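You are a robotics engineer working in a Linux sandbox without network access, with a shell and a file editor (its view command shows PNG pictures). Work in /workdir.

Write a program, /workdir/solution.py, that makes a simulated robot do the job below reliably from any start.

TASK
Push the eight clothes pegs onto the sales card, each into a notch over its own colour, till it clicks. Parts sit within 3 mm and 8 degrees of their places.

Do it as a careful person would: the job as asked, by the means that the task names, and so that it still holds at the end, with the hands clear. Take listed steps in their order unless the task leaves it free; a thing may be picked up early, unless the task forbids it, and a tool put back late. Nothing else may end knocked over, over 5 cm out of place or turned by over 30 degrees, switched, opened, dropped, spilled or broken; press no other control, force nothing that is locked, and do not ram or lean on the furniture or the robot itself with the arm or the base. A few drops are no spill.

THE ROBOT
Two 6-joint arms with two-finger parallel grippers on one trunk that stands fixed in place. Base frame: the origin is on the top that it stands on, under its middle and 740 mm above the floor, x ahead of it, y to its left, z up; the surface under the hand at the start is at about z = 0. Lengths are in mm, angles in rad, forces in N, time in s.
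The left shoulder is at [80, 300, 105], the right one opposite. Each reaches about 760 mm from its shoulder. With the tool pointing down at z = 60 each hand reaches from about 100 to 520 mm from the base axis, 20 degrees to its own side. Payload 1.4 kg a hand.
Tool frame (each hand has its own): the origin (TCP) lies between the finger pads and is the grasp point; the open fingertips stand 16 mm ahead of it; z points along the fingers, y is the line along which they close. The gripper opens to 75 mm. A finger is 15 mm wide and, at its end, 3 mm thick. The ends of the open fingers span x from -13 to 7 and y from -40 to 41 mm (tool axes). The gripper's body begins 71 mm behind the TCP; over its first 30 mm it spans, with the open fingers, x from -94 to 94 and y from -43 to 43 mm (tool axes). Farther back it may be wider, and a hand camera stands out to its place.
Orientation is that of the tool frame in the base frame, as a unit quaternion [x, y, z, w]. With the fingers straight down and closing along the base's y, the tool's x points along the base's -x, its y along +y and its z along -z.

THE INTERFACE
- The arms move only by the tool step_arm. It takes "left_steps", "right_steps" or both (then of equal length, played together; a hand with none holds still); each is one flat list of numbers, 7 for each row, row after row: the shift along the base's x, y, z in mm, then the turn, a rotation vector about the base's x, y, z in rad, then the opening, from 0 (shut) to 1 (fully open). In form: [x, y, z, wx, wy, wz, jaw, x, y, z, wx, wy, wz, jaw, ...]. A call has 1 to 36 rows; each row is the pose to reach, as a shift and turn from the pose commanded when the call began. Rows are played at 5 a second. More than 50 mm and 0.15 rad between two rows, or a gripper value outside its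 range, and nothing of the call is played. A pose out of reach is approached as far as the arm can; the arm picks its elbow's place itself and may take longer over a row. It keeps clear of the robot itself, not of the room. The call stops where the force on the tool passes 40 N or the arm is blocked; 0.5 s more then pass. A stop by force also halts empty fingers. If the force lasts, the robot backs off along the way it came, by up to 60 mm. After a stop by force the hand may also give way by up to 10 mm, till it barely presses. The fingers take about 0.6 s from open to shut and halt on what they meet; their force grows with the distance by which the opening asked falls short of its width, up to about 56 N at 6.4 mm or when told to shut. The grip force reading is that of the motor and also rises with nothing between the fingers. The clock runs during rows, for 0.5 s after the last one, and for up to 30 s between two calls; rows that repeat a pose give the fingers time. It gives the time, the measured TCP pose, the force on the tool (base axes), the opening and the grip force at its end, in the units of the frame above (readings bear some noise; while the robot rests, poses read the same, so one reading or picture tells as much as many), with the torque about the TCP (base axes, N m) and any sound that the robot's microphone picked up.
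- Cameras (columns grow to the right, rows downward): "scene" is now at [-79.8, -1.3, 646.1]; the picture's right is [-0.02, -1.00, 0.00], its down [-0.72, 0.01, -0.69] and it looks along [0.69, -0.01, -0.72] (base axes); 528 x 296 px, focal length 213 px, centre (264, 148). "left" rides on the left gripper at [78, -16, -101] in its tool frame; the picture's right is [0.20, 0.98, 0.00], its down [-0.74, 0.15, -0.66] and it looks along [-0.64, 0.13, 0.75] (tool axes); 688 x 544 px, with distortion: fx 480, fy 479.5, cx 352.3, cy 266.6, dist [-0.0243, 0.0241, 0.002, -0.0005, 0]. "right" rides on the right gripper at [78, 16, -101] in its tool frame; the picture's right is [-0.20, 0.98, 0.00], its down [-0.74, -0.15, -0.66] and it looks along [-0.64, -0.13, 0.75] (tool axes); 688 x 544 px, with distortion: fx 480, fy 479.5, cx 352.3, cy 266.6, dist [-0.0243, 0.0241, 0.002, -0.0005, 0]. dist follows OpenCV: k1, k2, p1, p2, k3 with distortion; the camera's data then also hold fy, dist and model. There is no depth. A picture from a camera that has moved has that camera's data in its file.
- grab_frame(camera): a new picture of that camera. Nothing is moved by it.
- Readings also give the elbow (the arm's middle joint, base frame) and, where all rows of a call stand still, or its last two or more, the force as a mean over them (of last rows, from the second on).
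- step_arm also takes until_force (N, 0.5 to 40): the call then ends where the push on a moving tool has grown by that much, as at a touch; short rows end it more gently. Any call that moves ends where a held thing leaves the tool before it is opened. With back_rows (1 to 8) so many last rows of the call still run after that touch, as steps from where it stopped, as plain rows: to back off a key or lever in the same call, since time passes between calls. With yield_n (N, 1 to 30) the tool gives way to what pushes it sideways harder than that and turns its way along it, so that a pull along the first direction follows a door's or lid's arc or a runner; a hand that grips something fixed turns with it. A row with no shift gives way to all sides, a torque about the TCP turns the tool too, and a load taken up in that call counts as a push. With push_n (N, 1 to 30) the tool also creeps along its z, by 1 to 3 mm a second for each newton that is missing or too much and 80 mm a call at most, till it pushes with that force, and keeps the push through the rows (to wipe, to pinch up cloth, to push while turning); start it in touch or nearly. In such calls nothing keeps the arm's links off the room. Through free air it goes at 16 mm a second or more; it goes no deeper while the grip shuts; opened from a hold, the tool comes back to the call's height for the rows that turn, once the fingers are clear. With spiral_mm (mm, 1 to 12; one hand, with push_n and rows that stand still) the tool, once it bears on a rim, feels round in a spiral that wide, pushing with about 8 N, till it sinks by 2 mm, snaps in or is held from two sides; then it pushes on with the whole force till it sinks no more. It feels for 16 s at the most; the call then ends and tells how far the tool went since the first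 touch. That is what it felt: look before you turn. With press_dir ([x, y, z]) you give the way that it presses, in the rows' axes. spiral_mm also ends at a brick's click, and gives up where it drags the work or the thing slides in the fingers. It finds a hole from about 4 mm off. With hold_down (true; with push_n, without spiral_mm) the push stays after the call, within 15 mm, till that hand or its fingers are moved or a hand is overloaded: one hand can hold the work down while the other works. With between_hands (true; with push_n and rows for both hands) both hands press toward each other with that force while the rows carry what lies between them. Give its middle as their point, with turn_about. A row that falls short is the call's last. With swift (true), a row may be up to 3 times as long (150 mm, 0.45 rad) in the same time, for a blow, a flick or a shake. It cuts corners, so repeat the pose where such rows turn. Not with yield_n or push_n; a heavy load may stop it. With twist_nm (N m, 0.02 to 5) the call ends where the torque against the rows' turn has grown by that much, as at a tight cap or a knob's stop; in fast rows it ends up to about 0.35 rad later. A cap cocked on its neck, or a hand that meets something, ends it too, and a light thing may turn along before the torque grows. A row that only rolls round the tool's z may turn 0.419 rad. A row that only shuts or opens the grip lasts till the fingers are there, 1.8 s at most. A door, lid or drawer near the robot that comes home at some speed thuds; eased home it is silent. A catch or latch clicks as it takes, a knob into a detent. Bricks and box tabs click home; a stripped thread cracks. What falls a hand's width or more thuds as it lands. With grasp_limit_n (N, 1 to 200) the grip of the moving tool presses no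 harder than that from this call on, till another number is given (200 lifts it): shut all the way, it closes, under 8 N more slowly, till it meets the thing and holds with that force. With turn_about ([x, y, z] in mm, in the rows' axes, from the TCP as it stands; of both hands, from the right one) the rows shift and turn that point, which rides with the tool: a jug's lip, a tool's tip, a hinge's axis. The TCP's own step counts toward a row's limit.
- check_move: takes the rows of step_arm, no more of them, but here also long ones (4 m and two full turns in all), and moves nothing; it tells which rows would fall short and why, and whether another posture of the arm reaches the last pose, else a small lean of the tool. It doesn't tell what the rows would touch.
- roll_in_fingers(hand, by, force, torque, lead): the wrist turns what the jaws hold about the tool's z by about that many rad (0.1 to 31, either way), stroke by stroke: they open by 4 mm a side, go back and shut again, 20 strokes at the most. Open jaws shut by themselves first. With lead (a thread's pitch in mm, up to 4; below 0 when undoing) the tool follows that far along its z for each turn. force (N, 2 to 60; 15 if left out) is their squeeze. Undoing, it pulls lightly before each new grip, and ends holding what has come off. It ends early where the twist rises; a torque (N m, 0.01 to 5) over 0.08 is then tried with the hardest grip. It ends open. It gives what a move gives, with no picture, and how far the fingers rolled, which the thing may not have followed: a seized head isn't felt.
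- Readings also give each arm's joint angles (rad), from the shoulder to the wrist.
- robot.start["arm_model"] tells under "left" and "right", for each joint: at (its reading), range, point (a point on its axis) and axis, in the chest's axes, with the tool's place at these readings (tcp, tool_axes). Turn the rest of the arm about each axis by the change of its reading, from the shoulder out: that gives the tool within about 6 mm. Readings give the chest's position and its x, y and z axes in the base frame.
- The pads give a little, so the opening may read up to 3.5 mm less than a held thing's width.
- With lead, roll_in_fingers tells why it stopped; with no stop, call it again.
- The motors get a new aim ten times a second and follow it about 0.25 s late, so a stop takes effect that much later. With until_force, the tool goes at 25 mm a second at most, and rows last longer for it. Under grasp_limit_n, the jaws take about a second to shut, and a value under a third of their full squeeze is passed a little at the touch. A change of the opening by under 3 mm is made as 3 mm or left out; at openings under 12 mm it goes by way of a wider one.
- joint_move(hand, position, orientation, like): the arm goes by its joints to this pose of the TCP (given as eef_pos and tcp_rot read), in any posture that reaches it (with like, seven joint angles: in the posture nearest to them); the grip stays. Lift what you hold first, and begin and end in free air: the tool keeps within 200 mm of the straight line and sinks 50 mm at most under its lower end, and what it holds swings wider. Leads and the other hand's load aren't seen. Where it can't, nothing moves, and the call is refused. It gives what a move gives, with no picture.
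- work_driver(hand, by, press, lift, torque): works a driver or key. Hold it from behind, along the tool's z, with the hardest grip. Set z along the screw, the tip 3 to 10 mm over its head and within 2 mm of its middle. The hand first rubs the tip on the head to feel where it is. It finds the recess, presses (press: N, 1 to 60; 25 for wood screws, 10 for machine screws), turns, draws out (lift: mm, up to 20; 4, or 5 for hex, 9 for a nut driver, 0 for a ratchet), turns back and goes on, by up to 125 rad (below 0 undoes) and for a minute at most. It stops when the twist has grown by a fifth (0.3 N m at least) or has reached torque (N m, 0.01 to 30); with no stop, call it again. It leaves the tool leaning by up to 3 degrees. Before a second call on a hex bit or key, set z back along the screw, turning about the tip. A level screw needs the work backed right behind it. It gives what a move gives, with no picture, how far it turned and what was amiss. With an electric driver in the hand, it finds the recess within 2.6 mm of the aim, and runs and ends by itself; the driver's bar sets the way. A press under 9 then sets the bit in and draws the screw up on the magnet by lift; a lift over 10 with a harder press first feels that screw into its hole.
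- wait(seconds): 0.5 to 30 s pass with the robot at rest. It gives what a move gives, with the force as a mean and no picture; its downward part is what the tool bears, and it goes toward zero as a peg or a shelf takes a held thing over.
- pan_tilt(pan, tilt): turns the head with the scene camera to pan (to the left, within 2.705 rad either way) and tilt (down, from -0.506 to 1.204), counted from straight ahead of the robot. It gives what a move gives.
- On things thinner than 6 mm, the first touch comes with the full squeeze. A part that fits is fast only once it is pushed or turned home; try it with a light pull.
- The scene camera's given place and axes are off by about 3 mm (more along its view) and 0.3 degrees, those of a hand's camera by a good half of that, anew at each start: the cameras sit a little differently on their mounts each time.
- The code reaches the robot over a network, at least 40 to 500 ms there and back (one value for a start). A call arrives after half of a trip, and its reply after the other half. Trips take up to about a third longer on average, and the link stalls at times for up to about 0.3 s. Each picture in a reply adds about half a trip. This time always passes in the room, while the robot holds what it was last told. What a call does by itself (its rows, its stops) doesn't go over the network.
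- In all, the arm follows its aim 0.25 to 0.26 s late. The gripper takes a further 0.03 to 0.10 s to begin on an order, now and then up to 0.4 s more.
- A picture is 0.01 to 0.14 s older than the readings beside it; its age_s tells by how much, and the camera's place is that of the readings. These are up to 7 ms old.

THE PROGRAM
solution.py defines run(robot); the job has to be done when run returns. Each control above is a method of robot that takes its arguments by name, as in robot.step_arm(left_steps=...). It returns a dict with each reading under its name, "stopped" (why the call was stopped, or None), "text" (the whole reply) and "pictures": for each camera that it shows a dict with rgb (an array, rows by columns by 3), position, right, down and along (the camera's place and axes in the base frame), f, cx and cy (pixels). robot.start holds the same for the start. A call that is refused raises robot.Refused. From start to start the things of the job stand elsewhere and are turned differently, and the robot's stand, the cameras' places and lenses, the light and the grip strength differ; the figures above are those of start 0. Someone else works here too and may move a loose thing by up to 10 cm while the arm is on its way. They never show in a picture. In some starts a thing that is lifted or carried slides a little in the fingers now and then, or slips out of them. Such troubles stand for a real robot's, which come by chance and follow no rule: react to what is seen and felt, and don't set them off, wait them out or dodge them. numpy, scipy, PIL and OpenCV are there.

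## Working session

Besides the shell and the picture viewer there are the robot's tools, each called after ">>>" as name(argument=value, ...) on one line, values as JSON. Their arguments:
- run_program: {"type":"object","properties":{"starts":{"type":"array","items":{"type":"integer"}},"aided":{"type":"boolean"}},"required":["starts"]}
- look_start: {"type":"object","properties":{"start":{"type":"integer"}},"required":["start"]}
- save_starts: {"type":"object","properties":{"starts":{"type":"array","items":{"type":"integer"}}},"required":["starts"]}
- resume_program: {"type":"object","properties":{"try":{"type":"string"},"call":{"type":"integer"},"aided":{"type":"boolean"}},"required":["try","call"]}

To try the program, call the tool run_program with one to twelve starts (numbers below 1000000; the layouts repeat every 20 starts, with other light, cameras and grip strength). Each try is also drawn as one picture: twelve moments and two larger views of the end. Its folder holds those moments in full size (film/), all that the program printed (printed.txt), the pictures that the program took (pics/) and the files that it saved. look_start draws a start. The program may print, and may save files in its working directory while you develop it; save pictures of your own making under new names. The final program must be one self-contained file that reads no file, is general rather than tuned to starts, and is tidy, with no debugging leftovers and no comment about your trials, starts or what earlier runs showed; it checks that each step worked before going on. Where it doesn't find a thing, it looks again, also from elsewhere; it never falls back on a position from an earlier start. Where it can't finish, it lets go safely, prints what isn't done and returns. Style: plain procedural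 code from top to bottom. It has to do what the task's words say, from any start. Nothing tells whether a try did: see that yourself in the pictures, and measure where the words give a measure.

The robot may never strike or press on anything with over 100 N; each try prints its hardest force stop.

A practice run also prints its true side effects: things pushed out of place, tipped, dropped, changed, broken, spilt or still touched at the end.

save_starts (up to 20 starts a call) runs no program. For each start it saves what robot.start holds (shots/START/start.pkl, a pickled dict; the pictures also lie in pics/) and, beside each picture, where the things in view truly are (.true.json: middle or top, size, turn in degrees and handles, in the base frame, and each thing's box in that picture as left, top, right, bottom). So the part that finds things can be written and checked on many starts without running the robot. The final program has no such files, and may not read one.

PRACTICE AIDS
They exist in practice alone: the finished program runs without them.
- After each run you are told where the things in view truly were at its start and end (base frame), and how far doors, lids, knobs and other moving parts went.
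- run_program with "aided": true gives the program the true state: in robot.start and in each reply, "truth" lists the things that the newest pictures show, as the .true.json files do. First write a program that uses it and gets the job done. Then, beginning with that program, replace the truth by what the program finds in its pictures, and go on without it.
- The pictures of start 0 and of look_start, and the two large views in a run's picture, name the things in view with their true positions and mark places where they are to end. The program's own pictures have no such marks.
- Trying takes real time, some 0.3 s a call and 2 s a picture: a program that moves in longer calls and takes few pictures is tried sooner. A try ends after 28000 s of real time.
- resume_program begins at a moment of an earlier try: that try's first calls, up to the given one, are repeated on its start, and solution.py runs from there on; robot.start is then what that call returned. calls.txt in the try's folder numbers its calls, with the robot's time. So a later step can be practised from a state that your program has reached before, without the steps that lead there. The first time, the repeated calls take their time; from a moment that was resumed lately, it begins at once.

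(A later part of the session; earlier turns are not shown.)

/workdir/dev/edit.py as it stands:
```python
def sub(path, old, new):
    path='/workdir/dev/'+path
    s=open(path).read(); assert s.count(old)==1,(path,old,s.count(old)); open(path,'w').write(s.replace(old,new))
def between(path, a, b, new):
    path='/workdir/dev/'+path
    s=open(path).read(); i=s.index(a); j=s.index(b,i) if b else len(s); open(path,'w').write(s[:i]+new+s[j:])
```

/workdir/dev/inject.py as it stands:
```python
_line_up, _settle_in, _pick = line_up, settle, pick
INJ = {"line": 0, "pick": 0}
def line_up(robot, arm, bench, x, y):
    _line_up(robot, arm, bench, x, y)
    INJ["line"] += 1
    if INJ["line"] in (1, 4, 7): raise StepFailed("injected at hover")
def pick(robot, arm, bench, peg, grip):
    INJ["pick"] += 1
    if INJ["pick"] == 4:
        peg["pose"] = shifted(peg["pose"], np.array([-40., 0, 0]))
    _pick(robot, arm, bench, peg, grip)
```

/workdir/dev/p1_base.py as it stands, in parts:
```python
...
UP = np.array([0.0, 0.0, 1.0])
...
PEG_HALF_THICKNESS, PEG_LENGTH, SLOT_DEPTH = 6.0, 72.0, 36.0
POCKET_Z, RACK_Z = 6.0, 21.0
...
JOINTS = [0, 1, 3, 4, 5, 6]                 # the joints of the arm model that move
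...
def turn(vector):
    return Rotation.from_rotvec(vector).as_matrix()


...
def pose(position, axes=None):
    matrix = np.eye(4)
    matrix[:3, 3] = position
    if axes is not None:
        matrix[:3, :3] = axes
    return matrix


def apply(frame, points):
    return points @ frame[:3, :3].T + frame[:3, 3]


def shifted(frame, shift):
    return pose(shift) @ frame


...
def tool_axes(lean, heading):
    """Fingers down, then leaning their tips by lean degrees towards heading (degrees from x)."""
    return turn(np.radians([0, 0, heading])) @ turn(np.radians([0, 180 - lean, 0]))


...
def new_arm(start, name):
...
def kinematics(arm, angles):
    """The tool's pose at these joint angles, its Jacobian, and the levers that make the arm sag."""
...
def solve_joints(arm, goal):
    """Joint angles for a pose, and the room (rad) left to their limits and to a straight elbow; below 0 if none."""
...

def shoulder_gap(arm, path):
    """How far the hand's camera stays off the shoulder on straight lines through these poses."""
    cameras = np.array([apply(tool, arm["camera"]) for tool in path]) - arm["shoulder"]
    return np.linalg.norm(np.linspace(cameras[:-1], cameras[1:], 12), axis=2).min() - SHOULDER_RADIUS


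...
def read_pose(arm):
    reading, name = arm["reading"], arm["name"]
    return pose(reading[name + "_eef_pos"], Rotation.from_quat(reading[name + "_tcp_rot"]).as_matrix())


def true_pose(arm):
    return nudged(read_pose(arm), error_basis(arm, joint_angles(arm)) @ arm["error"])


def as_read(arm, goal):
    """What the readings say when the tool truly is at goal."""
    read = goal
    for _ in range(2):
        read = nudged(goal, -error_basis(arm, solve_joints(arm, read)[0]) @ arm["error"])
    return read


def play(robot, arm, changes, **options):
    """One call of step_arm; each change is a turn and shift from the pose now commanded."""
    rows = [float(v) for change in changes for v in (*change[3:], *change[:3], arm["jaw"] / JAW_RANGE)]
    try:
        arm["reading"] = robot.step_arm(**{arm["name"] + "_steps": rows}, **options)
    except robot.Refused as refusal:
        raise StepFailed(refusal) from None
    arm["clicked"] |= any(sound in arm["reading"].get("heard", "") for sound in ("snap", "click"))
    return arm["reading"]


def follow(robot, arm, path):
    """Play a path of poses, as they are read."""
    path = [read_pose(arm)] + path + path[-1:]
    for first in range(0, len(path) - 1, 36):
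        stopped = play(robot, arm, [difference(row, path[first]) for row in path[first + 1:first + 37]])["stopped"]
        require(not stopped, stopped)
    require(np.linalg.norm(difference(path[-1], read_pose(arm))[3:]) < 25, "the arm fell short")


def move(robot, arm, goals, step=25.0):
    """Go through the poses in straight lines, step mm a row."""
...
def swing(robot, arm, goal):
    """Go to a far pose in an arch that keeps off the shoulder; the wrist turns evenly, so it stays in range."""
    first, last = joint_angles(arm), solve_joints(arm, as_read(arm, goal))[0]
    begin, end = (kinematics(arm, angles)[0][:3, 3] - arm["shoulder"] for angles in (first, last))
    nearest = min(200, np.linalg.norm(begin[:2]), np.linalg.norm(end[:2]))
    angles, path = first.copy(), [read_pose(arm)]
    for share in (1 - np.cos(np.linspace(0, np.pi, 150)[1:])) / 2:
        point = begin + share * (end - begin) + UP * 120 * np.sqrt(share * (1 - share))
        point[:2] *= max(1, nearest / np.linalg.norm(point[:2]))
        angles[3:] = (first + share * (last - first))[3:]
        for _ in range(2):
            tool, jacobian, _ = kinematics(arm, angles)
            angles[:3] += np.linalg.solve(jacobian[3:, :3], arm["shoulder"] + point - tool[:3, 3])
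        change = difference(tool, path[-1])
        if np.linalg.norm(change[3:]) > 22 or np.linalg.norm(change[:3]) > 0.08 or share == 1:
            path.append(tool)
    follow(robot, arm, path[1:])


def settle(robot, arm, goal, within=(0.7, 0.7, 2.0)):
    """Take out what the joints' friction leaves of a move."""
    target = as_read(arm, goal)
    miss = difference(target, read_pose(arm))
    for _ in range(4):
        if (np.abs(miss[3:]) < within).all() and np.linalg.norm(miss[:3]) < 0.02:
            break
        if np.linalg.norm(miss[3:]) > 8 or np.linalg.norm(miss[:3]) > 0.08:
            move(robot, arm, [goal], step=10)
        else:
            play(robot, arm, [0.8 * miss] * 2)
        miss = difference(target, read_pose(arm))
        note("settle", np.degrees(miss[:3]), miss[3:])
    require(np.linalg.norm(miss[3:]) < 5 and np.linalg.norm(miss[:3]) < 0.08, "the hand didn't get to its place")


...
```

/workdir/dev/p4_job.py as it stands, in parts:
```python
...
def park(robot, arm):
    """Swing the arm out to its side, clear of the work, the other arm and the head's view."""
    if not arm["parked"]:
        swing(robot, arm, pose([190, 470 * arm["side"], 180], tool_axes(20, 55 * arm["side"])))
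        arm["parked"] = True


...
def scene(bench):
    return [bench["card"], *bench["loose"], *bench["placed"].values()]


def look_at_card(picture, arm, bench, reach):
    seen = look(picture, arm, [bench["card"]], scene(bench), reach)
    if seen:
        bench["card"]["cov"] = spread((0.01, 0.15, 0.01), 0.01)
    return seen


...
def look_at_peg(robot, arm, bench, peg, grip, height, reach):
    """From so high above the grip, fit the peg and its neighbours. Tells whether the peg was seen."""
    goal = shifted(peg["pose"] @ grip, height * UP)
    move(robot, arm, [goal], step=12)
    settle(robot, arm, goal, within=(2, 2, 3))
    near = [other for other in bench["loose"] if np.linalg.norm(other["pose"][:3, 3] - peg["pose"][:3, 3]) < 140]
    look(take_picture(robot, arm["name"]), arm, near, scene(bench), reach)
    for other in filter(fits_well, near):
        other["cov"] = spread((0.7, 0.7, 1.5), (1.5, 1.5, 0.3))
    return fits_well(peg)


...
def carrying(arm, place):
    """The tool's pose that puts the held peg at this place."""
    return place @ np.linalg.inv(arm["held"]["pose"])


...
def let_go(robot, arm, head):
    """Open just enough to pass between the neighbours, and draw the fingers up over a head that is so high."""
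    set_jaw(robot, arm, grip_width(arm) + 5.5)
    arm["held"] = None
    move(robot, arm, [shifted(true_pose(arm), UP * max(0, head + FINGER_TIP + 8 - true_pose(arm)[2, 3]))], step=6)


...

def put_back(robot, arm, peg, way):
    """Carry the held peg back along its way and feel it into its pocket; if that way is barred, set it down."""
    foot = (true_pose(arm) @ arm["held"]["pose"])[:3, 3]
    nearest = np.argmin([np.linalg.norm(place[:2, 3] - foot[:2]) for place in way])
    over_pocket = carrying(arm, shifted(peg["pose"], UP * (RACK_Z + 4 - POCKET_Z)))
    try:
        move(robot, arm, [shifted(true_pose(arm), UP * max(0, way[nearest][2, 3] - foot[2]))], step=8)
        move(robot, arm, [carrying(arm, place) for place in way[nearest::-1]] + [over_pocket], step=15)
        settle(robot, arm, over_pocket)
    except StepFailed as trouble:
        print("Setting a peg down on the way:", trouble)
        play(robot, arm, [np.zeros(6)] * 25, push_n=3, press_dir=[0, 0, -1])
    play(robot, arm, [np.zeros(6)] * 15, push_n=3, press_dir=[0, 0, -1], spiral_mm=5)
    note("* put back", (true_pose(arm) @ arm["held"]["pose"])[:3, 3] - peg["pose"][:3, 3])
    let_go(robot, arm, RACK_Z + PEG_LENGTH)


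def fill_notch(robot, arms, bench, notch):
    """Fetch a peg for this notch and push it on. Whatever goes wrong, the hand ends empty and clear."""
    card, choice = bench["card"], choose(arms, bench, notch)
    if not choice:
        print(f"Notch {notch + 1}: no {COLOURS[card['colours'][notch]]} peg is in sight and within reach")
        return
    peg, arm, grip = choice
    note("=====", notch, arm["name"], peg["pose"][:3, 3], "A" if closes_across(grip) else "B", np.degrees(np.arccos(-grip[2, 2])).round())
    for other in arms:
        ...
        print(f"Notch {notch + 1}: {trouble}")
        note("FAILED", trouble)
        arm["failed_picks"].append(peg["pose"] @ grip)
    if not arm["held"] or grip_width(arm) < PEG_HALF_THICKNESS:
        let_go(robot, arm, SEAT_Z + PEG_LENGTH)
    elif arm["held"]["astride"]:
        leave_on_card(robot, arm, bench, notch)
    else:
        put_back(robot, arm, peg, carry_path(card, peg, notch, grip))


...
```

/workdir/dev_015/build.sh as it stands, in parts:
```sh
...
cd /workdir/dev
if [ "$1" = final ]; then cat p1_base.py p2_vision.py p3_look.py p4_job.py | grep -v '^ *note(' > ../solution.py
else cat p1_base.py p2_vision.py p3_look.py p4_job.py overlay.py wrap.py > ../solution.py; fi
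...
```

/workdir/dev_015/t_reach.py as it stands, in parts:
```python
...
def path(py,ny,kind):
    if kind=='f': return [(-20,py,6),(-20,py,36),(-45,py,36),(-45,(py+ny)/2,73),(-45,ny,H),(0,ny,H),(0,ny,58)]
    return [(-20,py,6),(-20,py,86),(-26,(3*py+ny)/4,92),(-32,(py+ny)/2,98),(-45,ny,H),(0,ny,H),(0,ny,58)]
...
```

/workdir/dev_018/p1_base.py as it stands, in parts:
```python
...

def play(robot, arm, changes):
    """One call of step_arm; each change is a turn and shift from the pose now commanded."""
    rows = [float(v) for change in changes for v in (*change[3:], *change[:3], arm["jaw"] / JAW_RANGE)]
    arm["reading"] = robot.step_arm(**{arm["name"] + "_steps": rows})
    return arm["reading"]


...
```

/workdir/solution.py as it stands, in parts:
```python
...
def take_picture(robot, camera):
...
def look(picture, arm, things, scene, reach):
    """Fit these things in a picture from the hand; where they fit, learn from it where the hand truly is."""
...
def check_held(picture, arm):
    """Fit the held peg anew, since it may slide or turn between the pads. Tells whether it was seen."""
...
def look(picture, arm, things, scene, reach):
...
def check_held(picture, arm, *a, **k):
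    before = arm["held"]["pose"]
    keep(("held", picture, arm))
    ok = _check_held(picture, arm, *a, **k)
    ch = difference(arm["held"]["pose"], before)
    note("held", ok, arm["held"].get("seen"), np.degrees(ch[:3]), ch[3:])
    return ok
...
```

View /workdir/runs/019_start34/film.png

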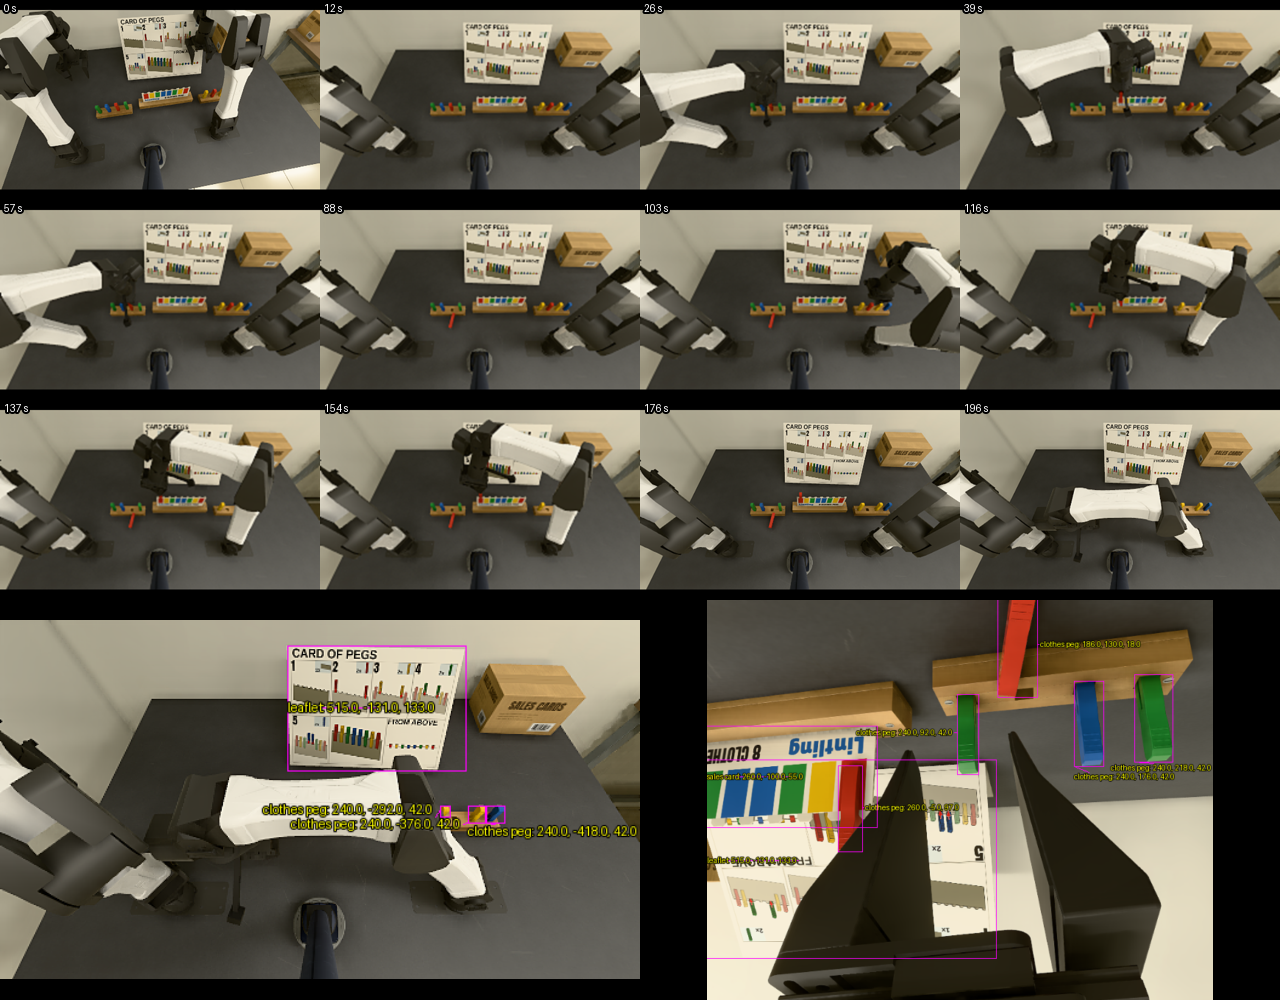

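```bash
cd /workdir; ls runs/019_start22 | grep -v "^in_\|^ov_"; sed -n '33,60p' runs/019_start22/calls.txt | cut -c1-260; awk '/FAILED injected/{f=1} f' runs/019_start22/notes.txt | grep  "settle" | cut -c1-200;  awk '/FAILED injected/{f=1} f' runs/019_start34/notes.txt | grep  "settle" | head -5| cut -c1-200; grep "look\|held" runs/019_start34/notes.txt | head -12 | cut -c1-200
```

```text
calls.txt
film
film.png
notes.txt
pics
printed.txt
solution.py
33 60.6 s step_arm
34 61.7 s step_arm
35 81.3 s step_arm
36 83.5 s step_arm
37 86.2 s step_arm
38 93.4 s step_arm
39 94.6 s pan_tilt
40 94.8 s grab_frame
41 96.3 s pan_tilt
42 96.6 s grab_frame
43 104.6 s step_arm
44 104.8 s grab_frame
45 109.7 s step_arm
46 110.9 s step_arm
47 111.1 s grab_frame
48 112.8 s step_arm
49 113.7 s step_arm
50 114.7 s step_arm
51 115.6 s step_arm
52 116.6 s step_arm
53 118.1 s step_arm
54 119.0 s step_arm
[34] settle [-0.1 -0.2  0.1] [ 0.1 -0.  -0.4]
[49] settle [-0.4 -1.9  0.1] [-3.9 -1.8 13.6]
[50] settle [-0.3 -1.9  0.2] [-3.9 -1.8 13.5]
[51] settle [-0.2 -1.6  0. ] [-4.8 -2.1 11.4]
[52] settle [-0.1 -1.   0. ] [-4.4 -2.  10.6]
[36] settle [0.3 0.4 0.2] [ 0.9 -0.1 -0.6]
[37] settle [-0.3 -0.  -0.2] [ 0.7 -0.4  1.7]
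[38] settle [-0.2  0.1 -0.2] [-1.   0.2  0.6]
[39] settle [-0.2  0.1 -0.2] [-1.1  0.4  0.4]
[53] settle [-0.3 -0.3  0.3] [0.  0.5 0.3]
[8] look left True [(254, 251)] [-2.3 -0.3  2.2] [-3.8 -8.3  0.5] 
[11] look left True [(67, 67), (67, 68), (43, 58), (64, 68)] [ 0.1 -0.5  0. ] [2.1 3.4 3.1] 
[13] look left True [(64, 67), (69, 70), (54, 76), (47, 47)] [0.  0.1 0. ] [ 0.1  1.2 -0.3] 
[18] held True (62, 63) [ 0.5  1.7 -0.4] [ 1.6 -0.3 -1.2]
[20] held True (51, 52) [ 0.1 -0.  -0. ] [ 0.  -0.5  0.1]
[20] look left True [(198, 196)] [0.1 0.1 0. ] [-0.3 -1.   0.2] held centre [-45.7  93.7 146.2] true [-47.  94. 146.] tilt 1 yaw -90.0
[22] held True (48, 54) [-0.1 -1.4  0.5] [-1.5  0.6  0.6]
[22] look left True [(132, 129)] [-0.1 -0.1 -0.2] [-1.4 -0.7  0.4] held centre [-22.5  94.2 147.6] true [-25.  94. 148.] tilt 2 yaw -90.0
[28] held True (53, 62) [-0.1  1.7 -0.3] [ 1.6 -0.3 -1. ]
[28] look left True [(47, 46)] [-0.  0. -0.] [0.1 0.1 0.3] held centre [  0.6  94.1 146. ] true [ -1.  94. 147.] tilt 0 yaw -89.0
[30] held True (56, 64) [-0.1 -0.1 -0.2] [0.1 0.6 0.5]
[30] look left True [(34, 31)] [-0.  -0.2  0.1] [0.9 0.5 0.3] held centre [  2.7  96.2 146. ] true [  2.  96. 146.] tilt 1 yaw -89.0
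```

```bash
cd /workdir/dev; cat > t_park.py <<'EOF'
import pickle,json,time,sys
def note(*a):pass
exec(''.join(open(f'/workdir/dev/{n}.py').read() for n in ('p1_base','p2_vision','p3_look','p4_job')))
np.set_printoptions(precision=2,suppress=True,linewidth=200)
d=pickle.load(open(f'/workdir/shots/0/start.pkl','rb'))
arms=[new_arm(d,h) for h in ('left','right')]
def points(arm,angles):
    model, frame, pts = arm["model"], arm["chest"], []
    for joint, angle in zip(JOINTS, angles):
        axis, point = np.array(model["axis"][joint]), np.array(model["point"][joint])
        pts.append(apply(frame, point))
        r = turn(axis * (angle - model["at"][joint])); frame = frame @ pose(point - r @ point, r)
    return np.array(pts).round()
L,R=arms
for p,l,h in (((190,470,180),20,55),((230,540,180),20,58),((250,560,200),25,57),((200,580,200),20,67)):
    a,room=solve_joints(L,pose(p,tool_axes(l,h))); print(p,room,points(L,a)[[2,4,5]].tolist())
for p,l in (((169,127,105),34),((169,127,105),26),((190,134,105),22),((240,92,105),18),((290,126,105),34),((290,92,105),26)):
    a,room=solve_joints(R,pose(p,tool_axes(l,0))); print(p,l,room,points(R,a)[[2,3,4,5]].tolist())
EOF
python3 t_park.py
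```

```text
(190, 470, 180) 0.28324817225668064 [[18.0, 245.0, 353.0], [204.0, 487.0, 365.0], [188.0, 467.0, 318.0]]
(230, 540, 180) 0.34589454828917465 [[64.0, 305.0, 369.0], [243.0, 557.0, 365.0], [228.0, 537.0, 318.0]]
(250, 560, 200) 0.3504332982020226 [[70.0, 314.0, 369.0], [255.0, 563.0, 386.0], [242.0, 547.0, 337.0]]
(200, 580, 200) 0.2646250105442174 [[74.0, 327.0, 369.0], [211.0, 599.0, 385.0], [199.0, 577.0, 338.0]]
(169, 127, 105) 34 0.204218261915058 [[81.0, -129.0, 321.0], [112.0, 121.0, 341.0], [117.0, 166.0, 271.0], [132.0, 127.0, 238.0]]
(169, 127, 105) 26 0.17118025545548976 [[91.0, -126.0, 317.0], [135.0, 121.0, 347.0], [143.0, 166.0, 277.0], [151.0, 127.0, 242.0]]
(190, 134, 105) 22 0.12958929703180666 [[107.0, -114.0, 306.0], [167.0, 127.0, 349.0], [178.0, 172.0, 280.0], [182.0, 134.0, 243.0]]
(240, 92, 105) 18 0.20627869600701051 [[127.0, -147.0, 324.0], [227.0, 83.0, 350.0], [246.0, 128.0, 282.0], [241.0, 92.0, 243.0]]
(290, 126, 105) 34 0.15713618562353163 [[132.0, -123.0, 306.0], [227.0, 109.0, 339.0], [248.0, 161.0, 277.0], [253.0, 126.0, 238.0]]
(290, 92, 105) 26 0.20133990496499501 [[137.0, -147.0, 322.0], [249.0, 78.0, 346.0], [274.0, 126.0, 282.0], [272.0, 92.0, 242.0]]
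```

```bash
cd /workdir/dev; cat > e1.py <<'EOF'
from edit import *
sub('p1_base.py','''def shoulder_gap(''','''def keeping_wrist(arm, angles, position):
    """These joint angles, with the first three changed to bring the tool to a position close by."""
    for _ in range(3):
        tool, jacobian, _ = kinematics(arm, angles)
        angles = angles + np.r_[np.linalg.solve(jacobian[3:, :3], position - tool[:3, 3]), 0, 0, 0]
    return angles


def in_range(arm, read):
    """This pose, turned a little if the wrist would else come to the end of its range."""
    angles, (low, high) = solve_joints(arm, read)[0], np.array(arm["model"]["range"])[JOINTS].T
    allowed = np.r_[angles[:3], np.clip(angles, low + 0.02, high - 0.02)[3:]]
    if np.allclose(angles, allowed):
        return read
    note("* clamp", np.degrees(allowed - angles))
    return kinematics(arm, keeping_wrist(arm, allowed, read[:3, 3]))[0]


def shoulder_gap(''')
sub('p1_base.py','''    path = [read_pose(arm)] + path + path[-1:]
''','''    path = [read_pose(arm)] + [in_range(arm, row) for row in path + path[-1:]]
''')
sub('p1_base.py','''        angles[3:] = (first + share * (last - first))[3:]
        for _ in range(2):
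            tool, jacobian, _ = kinematics(arm, angles)
            angles[:3] += np.linalg.solve(jacobian[3:, :3], arm["shoulder"] + point - tool[:3, 3])
        change''','''        angles = keeping_wrist(arm, np.r_[angles[:3], (first + share * (last - first))[3:]], arm["shoulder"] + point)
        tool = kinematics(arm, angles)[0]
        change''')
sub('p1_base.py','angles, path = first.copy(), [read_pose(arm)]','angles, path = first, [read_pose(arm)]')
sub('p1_base.py','''    target = as_read(arm, goal)
''','''    target = in_range(arm, as_read(arm, goal))
''')
sub('p1_base.py','''def play(robot, arm, changes, **options):''','''def play(robot, arm, changes):''')
sub('p1_base.py','''rows}, **options)''','''rows})''')
sub('p4_job.py','''pose([190, 470 * arm["side"], 180], tool_axes(20, 55 * arm["side"]))''','''pose([230, 540 * arm["side"], 180], tool_axes(20, 58 * arm["side"]))''')
between('p4_job.py','def put_back(','def fill_notch(','''def put_back(robot, arm, bench, peg, way):
    """Carry the held peg back along its way, and feel for its pocket."""
    foot = (true_pose(arm) @ arm["held"]["pose"])[:3, 3]
    nearest = np.argmin([np.linalg.norm(place[:2, 3] - foot[:2]) for place in way])
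    move(robot, arm, [shifted(true_pose(arm), UP * max(0, way[nearest][2, 3] - foot[2]))], step=8)
    move(robot, arm, [carrying(arm, place) for place in way[nearest::-1]], step=15)
    picture = take_picture(robot, arm["name"])
    check_held(picture, arm)
    look(picture, arm, neighbours(bench, peg), scene(bench), 6)
    for x, y in ((0, 0), (0, 1.5), (0, -1.5), (3, 0), (-3, 0), (0, 3), (0, -3)):
        try:
            for z in (RACK_Z + 4, RACK_Z - 7, POCKET_Z + 1):
                settle(robot, arm, carrying(arm, shifted(peg["pose"], [x, y, z - POCKET_Z])))
            break
        except StepFailed:
            continue
    note("* put back", x, y, (true_pose(arm) @ arm["held"]["pose"])[:3, 3] - peg["pose"][:3, 3])
    let_go(robot, arm, RACK_Z + PEG_LENGTH)


''')
sub('p4_job.py','put_back(robot, arm, peg, carry','put_back(robot, arm, bench, peg, carry')
sub('p4_job.py','''    near = [other for other in bench["loose"] if np.linalg.norm(other["pose"][:3, 3] - peg["pose"][:3, 3]) < 140]
''','''    near = neighbours(bench, peg)
''')
sub('p4_job.py','''def look_at_card(''','''def neighbours(bench, peg):
    return [other for other in bench["loose"] if np.linalg.norm(other["pose"][:3, 3] - peg["pose"][:3, 3]) < 140]


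def look_at_card(''')
EOF
python3 e1.py; rm e1.py; ./build.sh; cat inject.py >> ../solution.py
python3 - <<'EOF'
from PIL import Image
W=Image.new('RGB',(528*3,296*3))
for i,s in enumerate((1,2,5,8,10,12,14,16,19)):
    W.paste(Image.open(f'/workdir/shots/{s}/pics/000_scene.png').convert('RGB'),(i%3*528,i//3*296))
W.save('/tmp/g.png')
EOF
```

```text
(no output)
```

View /tmp/g.png

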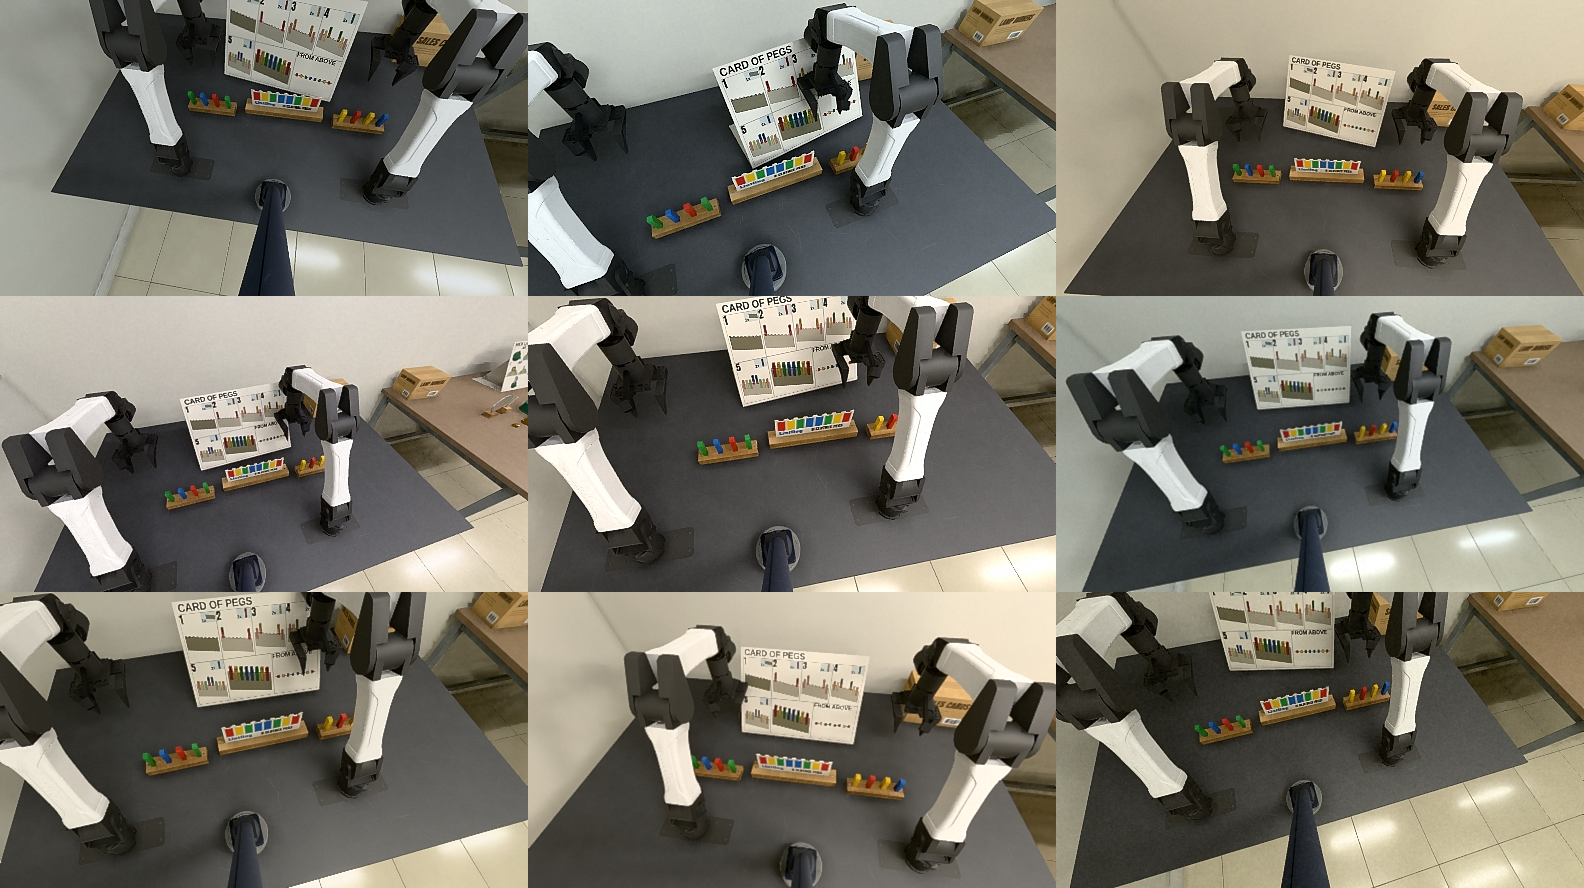

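```bash
cd /workdir/dev; python3 - <<'EOF'
import json,numpy as np
c=json.load(open('/workdir/shots/1/pics/000_scene.json'))
def hit(u,v,z):
    d=np.array(c['right'])*(u-c['cx'])/c['f']+np.array(c['down'])*(v-c['cy'])/c['f']+np.array(c['along']); p=np.array(c['position']); return (p+d*(z-p[2])/d[2]).round()
print(hit(117,232,-740),hit(82,290,-740),hit(52,191,0),hit(522,265,0))
EOF
python3 t_path.py | cut -c1-150 | awk 'NR<=3||NR==10||NR==11||NR==15||NR==17'
```

```text
[-216.  916. -740.] [-530.  981. -740.] [-73. 670.   0.] [ -74. -686.    0.]Traceback (most recent call last):
  File "/workdir/dev/t_path.py", line 33, in <module>
    peg,arm,grip=choose(arms,card,[p for p in pegs if p['colour']==colour],notches); n=notches.pop(0); pegs=[p for p in pegs if p is not peg]
                 ~~~~~~^^^^^^^^^^^^^^^^^^^^^^^^^^^^^^^^^^^^^^^^^^^^^^^^^^^^^^^^^^^^
TypeError: choose() takes 3 positional arguments but 4 were given
```

>>> run_program(starts=[34,22], aided=true)

```text
start 34: the program ran to its end; ended at 836 s after 523 calls; force stops 5, the hardest at 45 N; side effects: none; picture: runs/020_start34/film.png
truly, at the start (base frame, mm): clothes peg middle [240.0, 134.0, 42.0], turned -90.0 degrees; clothes peg middle [240.0, -292.0, 42.0], turned -90.0 degrees; clothes peg middle [240.0, 218.0, 42.0], turned -90.0 degrees; clothes peg middle [240.0, 176.0, 42.0], turned -90.0 degrees; clothes peg middle [240.0, 92.0, 42.0], turned -90.0 degrees; clothes peg middle [240.0, -376.0, 42.0], turned -90.0 degrees; clothes peg middle [240.0, -334.0, 42.0], turned -90.0 degrees; leaflet middle [515.0, -131.0, 133.0], turned -93.0 degrees; sales card middle [260.0, -100.0, 55.0], turned -90.0 degrees; sales card carton middle [630.0, -620.0, 70.0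], turned -93.0 degrees
truly, at the end (base frame, mm): clothes peg middle [259.0, -6.0, 97.0], turned -90.0 degrees; clothes peg middle [259.0, -33.0, 97.0], turned -91.0 degrees; clothes peg middle [235.0, 258.0, 20.0], turned 90.0 degrees; clothes peg middle [259.0, -114.0, 97.0], turned -90.0 degrees; clothes peg middle [259.0, -86.0, 98.0], turned -90.0 degrees; clothes peg middle [259.0, -141.0, 97.0], turned -89.0 degrees; clothes peg middle [259.0, -168.0, 97.0], turned -89.0 degrees; clothes peg middle [258.0, -194.0, 98.0], turned -90.0 degrees; sales card carton middle [630.0, -620.0, 70.0], turned -93.0 degrees
Notch 1: injected at hover
Notch 2: injected at hover
Notch 3: injected at hover
Notch 3: the hand's camera doesn't show the peg
Notch 3: the hand's camera doesn't show the peg
Not done: notches [3], counted from the left.

start 22: the program ran to its end; ended at 711 s after 429 calls; force stops 0; side effects: blue peg is still touched; picture: runs/020_start22/film.png
truly, at the start (base frame, mm): clothes peg middle [190.0, 134.0, 42.0], turned -90.0 degrees; clothes peg middle [190.0, -292.0, 42.0], turned -90.0 degrees; clothes peg middle [190.0, 218.0, 42.0], turned -90.0 degrees; clothes peg middle [190.0, 176.0, 42.0], turned -90.0 degrees; clothes peg middle [190.0, 92.0, 42.0], turned -90.0 degrees; clothes peg middle [190.0, -376.0, 42.0], turned -90.0 degrees; clothes peg middle [190.0, -334.0, 42.0], turned -90.0 degrees; leaflet middle [403.0, -240.0, 133.0], turned -81.0 degrees; sales card middle [210.0, -100.0, 55.0], turned -90.0 degrees; sales card carton middle [580.0, -620.0, 70.0], turned -93.0 degrees
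truly, at the end (base frame, mm): clothes peg middle [210.0, -194.0, 98.0], turned -89.0 degrees; clothes peg middle [210.0, -32.0, 98.0], turned -90.0 degrees; clothes peg middle [210.0, -59.0, 97.0], turned -90.0 degrees; clothes peg middle [220.0, -332.0, 84.0], turned -90.0 degrees; clothes peg middle [210.0, -86.0, 97.0], turned -90.0 degrees; clothes peg middle [210.0, -141.0, 97.0], turned -89.0 degrees; clothes peg middle [136.0, -334.0, 6.0], turned 44.0 degrees; clothes peg middle [210.0, -5.0, 97.0], turned -90.0 degrees; leaflet middle [403.0, -240.0, 133.0], turned -81.0 degrees; sales card middle [210.0, -100.0, 55.0], turned -90.0 degrees
Notch 1: injected at hover
Notch 2: the hand's camera doesn't show the peg
Notch 2: injected at hover
Notch 7: stopped in row 20 (right hand): the arm was blocked (arm near the robot's body); the commanded pose is now the measured one
Notch 7: the hand didn't get to its place
Notch 7: the arm fell short
Notch 6: injected at hover
Notch 5: the arm fell short
Can't go on: the arm fell short
Not done: notches [5, 7], counted from the left.
```

```bash
cd /workdir; python3 dev/summ.py runs/020_start34 runs/020_start22 | sed 's/CLICKED/C/g; s/ nolook[0-9/]*/ -/g; s/!step_arm STOPPED: //g; s/the commanded pose is now the measured one//g; s/(the readings are from after the stop)//g' | sed -E "s/\[.heard: snap., .stopped in row [^!]{0,200}? C n/ C n/g" | cut -c1-700
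```

```text
## runs/020_start34
[6] 0l A22 FAILED injected at hover stopped in row 2 (left hand): the force on the tool passed its limit at 43 N ;  ['stopped in row 2 (left hand): the force on the too * put back 0 -1.5 [-1.3 -0.9  0.3]
[61] 0l B18 e(0.4,0.6,0.5)t1 x=1 C n14 L21.1/19.47 (0.3,93.2,66.) seat39/39(0.2,-0.3,-0.2)
[101] 7r B18 - e(-0.5,0.0,0.8)t1 x=1 C n14 L16.7/16.47 (1.1,-95.2,64.) seat40/41(-0.1,0.5,0.4)
[143] 1r B18 - * clamp [ 0.   0.   0.  -1.7  0.   0. ] * clamp [ 0.   0.   0.  -1.7  0.   0. ] * clamp [ 0.   0.   0.  -1.7  0.   0. ] - FAILED injected at hover - stopped in row 2 (right hand): the force on the tool passed its limit at 40 N ;  ['stopped in row 2 (right hand): the force on the t * put back 0 -3 [-3.  -9.4 18.7]
[213] 1r B18 - e(0.7,0.2,0.0)t0 x=1 C n14 L19.7/19.93 (0.6,71.1,62.3) seat37/37(-0.1,0.7,-2.1)
[250] 6r A14 e(-3.5,1.2,3.5)t2 x=1 C n17 L26.0/25.74 (0.,-67.2,65.1) seat40/41(0.,-0.1,1.7)
[289] 2l B18 - FAILED injected at hover stopped in row 3 (left hand): the force on the tool passed its limit at 40 N ;  ['stopped in row 3 (left hand): the force on the too stopped in row 3 (left hand): the force on the tool passed its limit at 43 N ;  ['stopped in row 3 (left hand): the force on the too stopped in row 3 (left hand): the force on the tool passed its limit at 45 N ;  ['stopped in row 3 (left hand): the force on the too * put back 0 -3 [ 1.6 -3.7 14. ]
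[377] 2l B18 FAILED the hand's camera doesn't show the peg
[389] 2l B26 FAILED the hand's camera doesn't show the peg * clamp [ 0.   0.   0.  -0.8  0.   0. ] * clamp [ 0.   0.   0.  -0.8  0.   0. ]
[402] 5r A22 e(0.2,-0.1,-1.2)t1 x=1 C n17 L19.6/21.07 (0.9,-39.7,60.4) seat32/49(0.,-0.5,-0.5)
[444] 3l B22 - e(0.7,0.9,-0.9)t0 x=1 C n11 L11.5/10.48 (-0.7,14.,62.8) seat38/39(0.2,-0.1,0.1)
[482] 4r A18 e(2.7,-0.4,-2.7)t1 x=1 C n15 L14.0/14.47 (0.9,-14.6,60.2) seat34/40(0.,-0.5,-1.3)
## runs/020_start22
[6] 0r B10 FAILED injected at hover * put back 0 0 [-0.3  0.1  2.4]
[35] 0r B10 e(0.0,-1.1,1.0)t1 x=1 C n13 L14.7/15.23 (-0.2,94.6,62.9) seat36/36(-0.,0.3,-0.1)
[71] 7r A26 e(2.2,0.1,-0.7)t2 x=1 C n14 L13.1/12.4 (-0.1,-93.3,61.8) seat33/41(0.1,0.1,1.2)
[108] 1r A6 FAILED the hand's camera doesn't show the peg * clamp [ 0.   0.   0.  -0.4  0.   0. ] * clamp [ 0.   0.   0.  -0.4  0.   0. ]
[118] 1r A6 FAILED injected at hover None ["right hand out of reach, approached as far as the arm can: row 1 (row 1: the arm would meet the robot's body; short by 6.0 mm and 0.0 rad)"] None ["right hand out of reach, approached as far as the arm can: row 1 (row 1: the arm would meet the robot's body; short by 8.0 mm and 0.017 rad)"] None ["right hand out of reach, approached as far as the arm can: row 1 (row 1: the arm would meet the robot's body; short by 8.0 mm and 0.017 rad)"] None ["right hand out of reach, approached as far as the arm can: row 1 (row 1: the arm would meet the robot's body; short by 4.0 mm and 0.0 rad)"] None ["right hand out of reach, approached as far as the arm can: r
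[197] 1r B10 - - e(-0.9,-0.8,1.4)t1 x=1 C n15 L19.1/17.67 (-0.1,66.9,62.9) seat38/38(0.,0.3,0.5)
[241] 6r A18 stopped in row 20 (right hand): the arm was blocked (arm near the robot's body);  ["right hand out of reach, approached as far as the arm can: row 20 (row 20: the arm wou FAILED stopped in row 20 (right hand): the arm was blocked (arm near the robot's body); 
[247] 6r A26 None ["right hand out of reach, approached as far as the arm can: row 9 (row 9: the arm would meet the robot's body; short by 5.0 mm and 0.017 rad)"] None ["right hand out of reach, approached as far as the arm can: row 1 (row 1: the arm would meet the robot's body; short by 6.0 mm and 0.035 rad)"] None ["right hand out of reach, approached as far as the arm can: row 1 (row 1: the arm would meet the robot's body; short by 8.0 mm and 0.052 rad)"] None ["right hand out of reach, approached as far as the arm can: row 1 (row 1: the arm would meet the robot's body; short by 8.0 mm and 0.052 rad)"] None ["right hand out of reach, approached as far as the arm can: row 1 (row 1: the arm
[260] 6r A10 None ["right hand out of reach, approached as far as the arm can: row 10 (row 10: the arm would meet the robot's body; short by 14.0 mm and 0.087 rad)"] FAILED the arm fell short
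[268] 2l B18 - e(1.4,0.4,-1.9)t1 x=1 C n11 L13.3/15.55 (0.3,41.2,59.9) seat29/34(0.2,-0.,-0.7)
[301] 5l B30 - - FAILED injected at hover - * put back 0 0 [-0.1  0.8  1.1]
[336] 5r A26 e(0.4,0.4,-0.1)t1 x=1 C n12 L9.1/10.74 (1.4,-40.5,61.4) seat32/49(-0.,-0.5,-0.1)
[378] 3l B18 - e(2.0,0.3,0.2)t1 x=1 C n13 L16.8/18.98 (0.9,14.6,62.) seat27/32(0.1,-0.4,0.)
[415] 4r A14 None ["right hand out of reach, approached as far as the arm can: row 6 (row 6: the arm would meet the robot's body; short by 8.0 mm and 0.0 rad)"] FAILED the arm fell short None ["right hand out of reach, approached as far as the arm can: row 1 (row 1: the arm would meet the robot's body; short by 13.0 mm and 0.0 rad)"] FAILED the arm fell short
```

View /workdir/runs/020_start22/film.png

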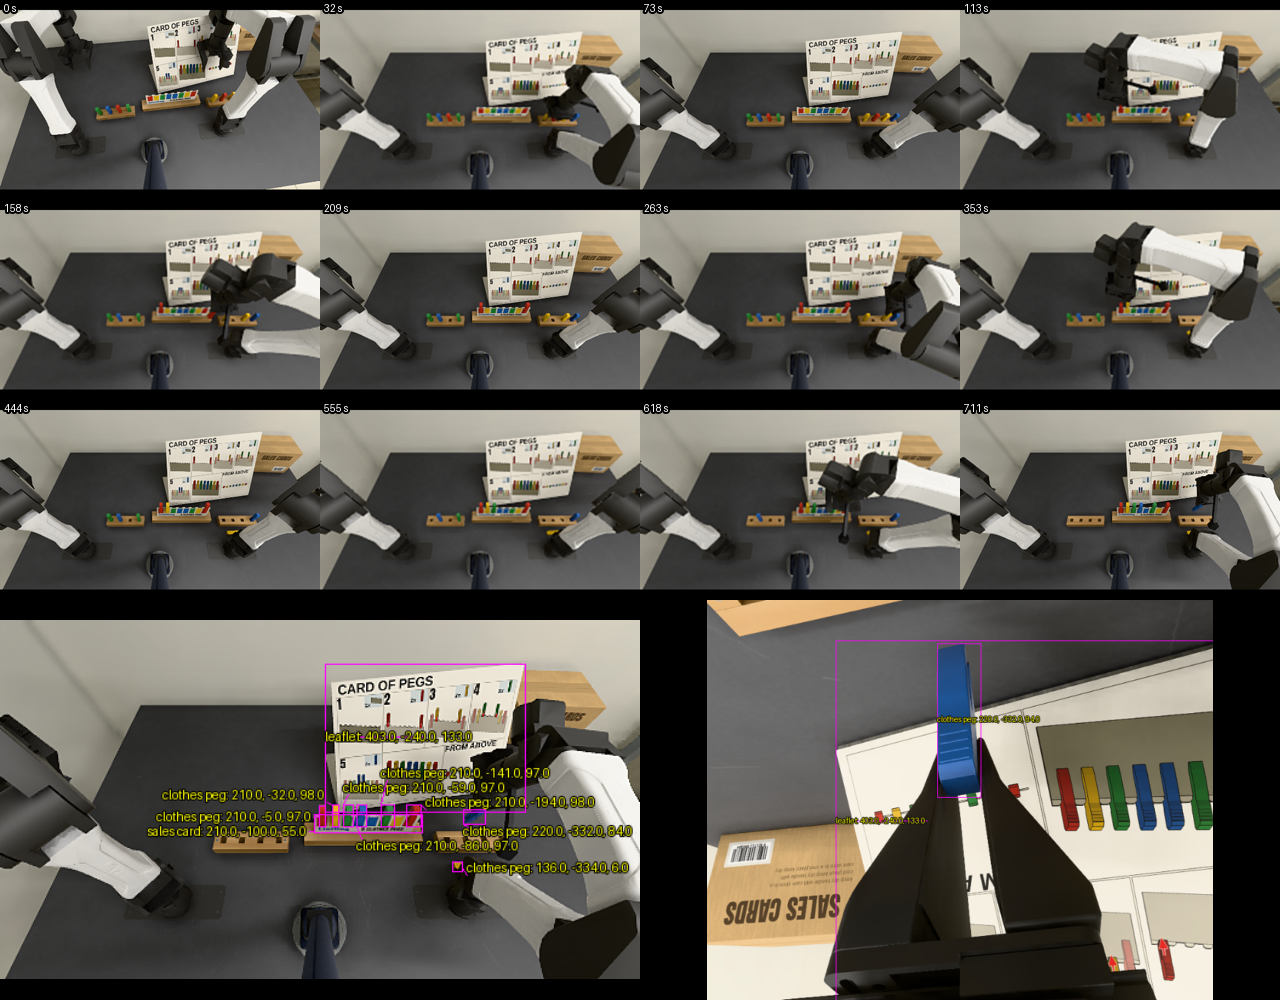

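```bash
cd /workdir/dev; cat t_body.py | head -40; grep -l check_move *.py; grep -n -B3 -A12 check_move $(grep -l check_move m*.py | tail -1) | head -60; cd ..; awk '/^\[(41[5-9]|42)/' runs/020_start22/notes.txt | cut -c1-220
```

```text
import re,pickle
exec(open('/workdir/dev/p1_base.py').read())
np.set_printoptions(precision=0,suppress=True,linewidth=220)
for l in open('/workdir/runs/014_start0/raw.txt'):
    m=re.match(r'(-?\d+) (\d+) (\d+) (\d+) (.*)',l)
    lean,head,x,z=map(int,m.groups()[:4]); t=m[5]
    cam=lambda y: apply(pose([x,y,z],tool_axes(lean,head)),np.array([78,16,-101.]))-[60,-300,0]
    if 'body' in t:
        k=re.search(r'\(row (\d+): [^;]*; short by ([\d.]+)',t); y=-130-20*(int(k[1])-1)+float(k[2])
        c=cam(y); print('HIT',lean,head,x,z,y,c,'rho',np.hypot(*c[:2]).round())
    elif head==0:
        c=cam(-316)
        if c[0]<95: print('   free',lean,head,x,z,c)
[42] look right True [(59, 74), (67, 76), (46, 63), (0, 0)] [ 0.   0.1 -0. ] [ 0.7 -0.6  0.6] 
[415] look left True [(55, 74)] [ 0.3 -0.3  0.3] [ 0.9 -0.5 -0.9] 
[415] seated (27, 32) [0.3 0.6 0.2] [ 0.1 -0.4  0. ]
[415] ===== 4 right [ 194.2 -421.8    6. ] A 14.0
[419] look right True [(65, 68)] [0.2 0.1 0. ] [-0.  -1.1  0.7] 
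[421] look right True [(46, 73)] [0.3 1.1 0. ] [-5.5  2.  -0.9] 
[422] settle [-0.5 -0.6 -0.1] [ 1.2 -1.4  2.1]
[423] settle [ 0.  -0.3  0.1] [ 0.6 -0.3  0.7]
[424] gripped 11.0 [-0.   0.  -0.  -0.6  0.2 -0.7]
[426] held True (52, 69) [-2.1  9.3 -0.1] [10.8  0.3 -3.2]
[427] step_arm STOPPED: None ["right hand out of reach, approached as far as the arm can: row 6 (row 6: the arm would meet the robot's body; short by 8.0 mm and 0.0 rad)"]
[427] FAILED the arm fell short
[429] step_arm STOPPED: None ["right hand out of reach, approached as far as the arm can: row 1 (row 1: the arm would meet the robot's body; short by 13.0 mm and 0.0 rad)"]
[429] FAILED the arm fell short
```

```bash
cd /workdir; awk '/^\[(10[89]|11[0-9]|12[0-9])\]/' runs/020_start22/notes.txt | grep -v clamp | cut -c1-200; echo; awk '/FAILED injected/{c++} c==1' runs/020_start34/notes.txt | head -32 | cut -c1-150
```

```text
[108] look right True [(205, 202)] [-0.2 -0.  -0.4] [ 0.  -0.9 -0.1] 
[108] seated (33, 41) [-0.3  0.2 -0.4] [0.1 0.1 1.2]
[108] ===== 1 right [ 191.7 -376.5    6. ] A 6.0
[111] look right True [(7, 71), (67, 67), (13, 17)] [ 0.1 -0.2 -0.1] [ 0.4 -1.4  0.3] 
[113] look right True [(4, 71), (67, 67), (28, 41)] [ 0.1 -0.1  0. ] [-0.  -0.4  0.1] 
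[113] FAILED the hand's camera doesn't show the peg
[118] ===== 1 right [ 189.7 -378.3    6. ] A 6.0
[120] look right True [(246, 252)] [-0.9  1.2 -0. ] [ 5.8 -1.6 -3. ] 
[123] look right True [(62, 78), (68, 68), (53, 68)] [ 1.4 -1.1  0.1] [1.2 1.8 1.5] 
[125] look right True [(47, 67), (43, 44), (31, 45)] [ 0.  -0.1  0.2] [-0.7 -0.1  0.2] 
[126] settle [ 0.1 -0.2 -0.8] [ 0.1 -0.5  0.8]
[127] gripped 11.0 [-0.   0.   0.  -0.1  0.5 -0.9]
[129] held True (56, 59) [-0.6  2.2 -0.2] [ 2.7  1.  -0.4]

[24] FAILED injected at hover
[27] held True (63, 63) [0.  0.1 0.2] [ 0.4 -0.8  0.2]
[27] look left True [(45, 62), (69, 69), (68, 68)] [ 0. -0.  0.] [ 0.2  0.7 -0.8] held centre [-15.6 232.2  80. ] true [-17. 232.  80.] tilt 1 yaw -90
[28] settle [-0.2 -0.3 -0.2] [ 3.3 -0.8 -0.7]
[29] settle [ 0.   0.4 -0.1] [ 0.8  0.1 -0.7]
[30] settle [ 0.1  0.4 -0.3] [-0.4 -0.8  0. ]
[31] settle [-0.1 -0.1  0. ] [-0.4 -1.7  0.9]
[32] settle [0.2 0.4 0.3] [-1.   0.7 -8.3]
[33] settle [0.5 0.6 0.1] [-1.3 -0.1 -7.8]
[34] settle [0.6 0.7 0.2] [-1.   0.3 -7.6]
[35] settle [0.1 0.6 0.3] [-0.7  0.4 -5.5]
[36] settle [0.2 0.6 0.1] [-1.3  1.7  4.1]
[37] settle [-0.   0.3  0.1] [-1.9  2.   3.7]
[38] settle [ 0.   0.3 -0. ] [-2.   1.9  3.6]
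[39] settle [ 0.4  0.  -0.3] [-2.2  1.6  3.6]
[40] settle [ 0.8  0.5 -0.3] [-1.2  1.5 -7.2]
[41] settle [ 0.7  0.7 -0.1] [-1.   1.3 -6. ]
[42] settle [ 0.5  0.5 -0.1] [-1.3  1.  -4.7]
[43] settle [0.3 0.6 0.1] [-1.2  1.4 -4.6]
[44] settle [0.2 0.5 0.1] [-0.1  0.3 -9.5]
[45] step_arm STOPPED: stopped in row 2 (left hand): the force on the tool passed its limit at 43 N (the readings are from after the stop); the comman
[46] settle [0.  0.4 0.4] [-2.  -0.2  3.2]
[47] settle [-0.3 -0.3 -0.3] [ 0.3 -0.9  3.1]
[48] settle [-0.2 -0.3 -0.3] [ 0.2 -0.6  0.6]
[49] settle [-0.2 -0.3  0. ] [ 1.6  0.1 -1.3]
[50] settle [-0.  -0.2  0.2] [ 1.2 -0.5  1.4]
[51] settle [-0.1 -0.2  0.3] [ 1.1 -0.7  1.3]
[52] settle [ 0.  -0.2 -0.1] [ 0.9 -0.7  1. ]
[53] settle [ 0.1 -0.4  0.3] [ 2.   0.3 -4.3]
[54] settle [ 0.  -0.3 -0.1] [ 1.5 -0.   0.7]
[55] settle [ 0.1 -0.3 -0.3] [ 1.2 -0.4  0.7]
[56] settle [-0.1 -0.3  0.1] [ 1.  -0.4  0.7]
```

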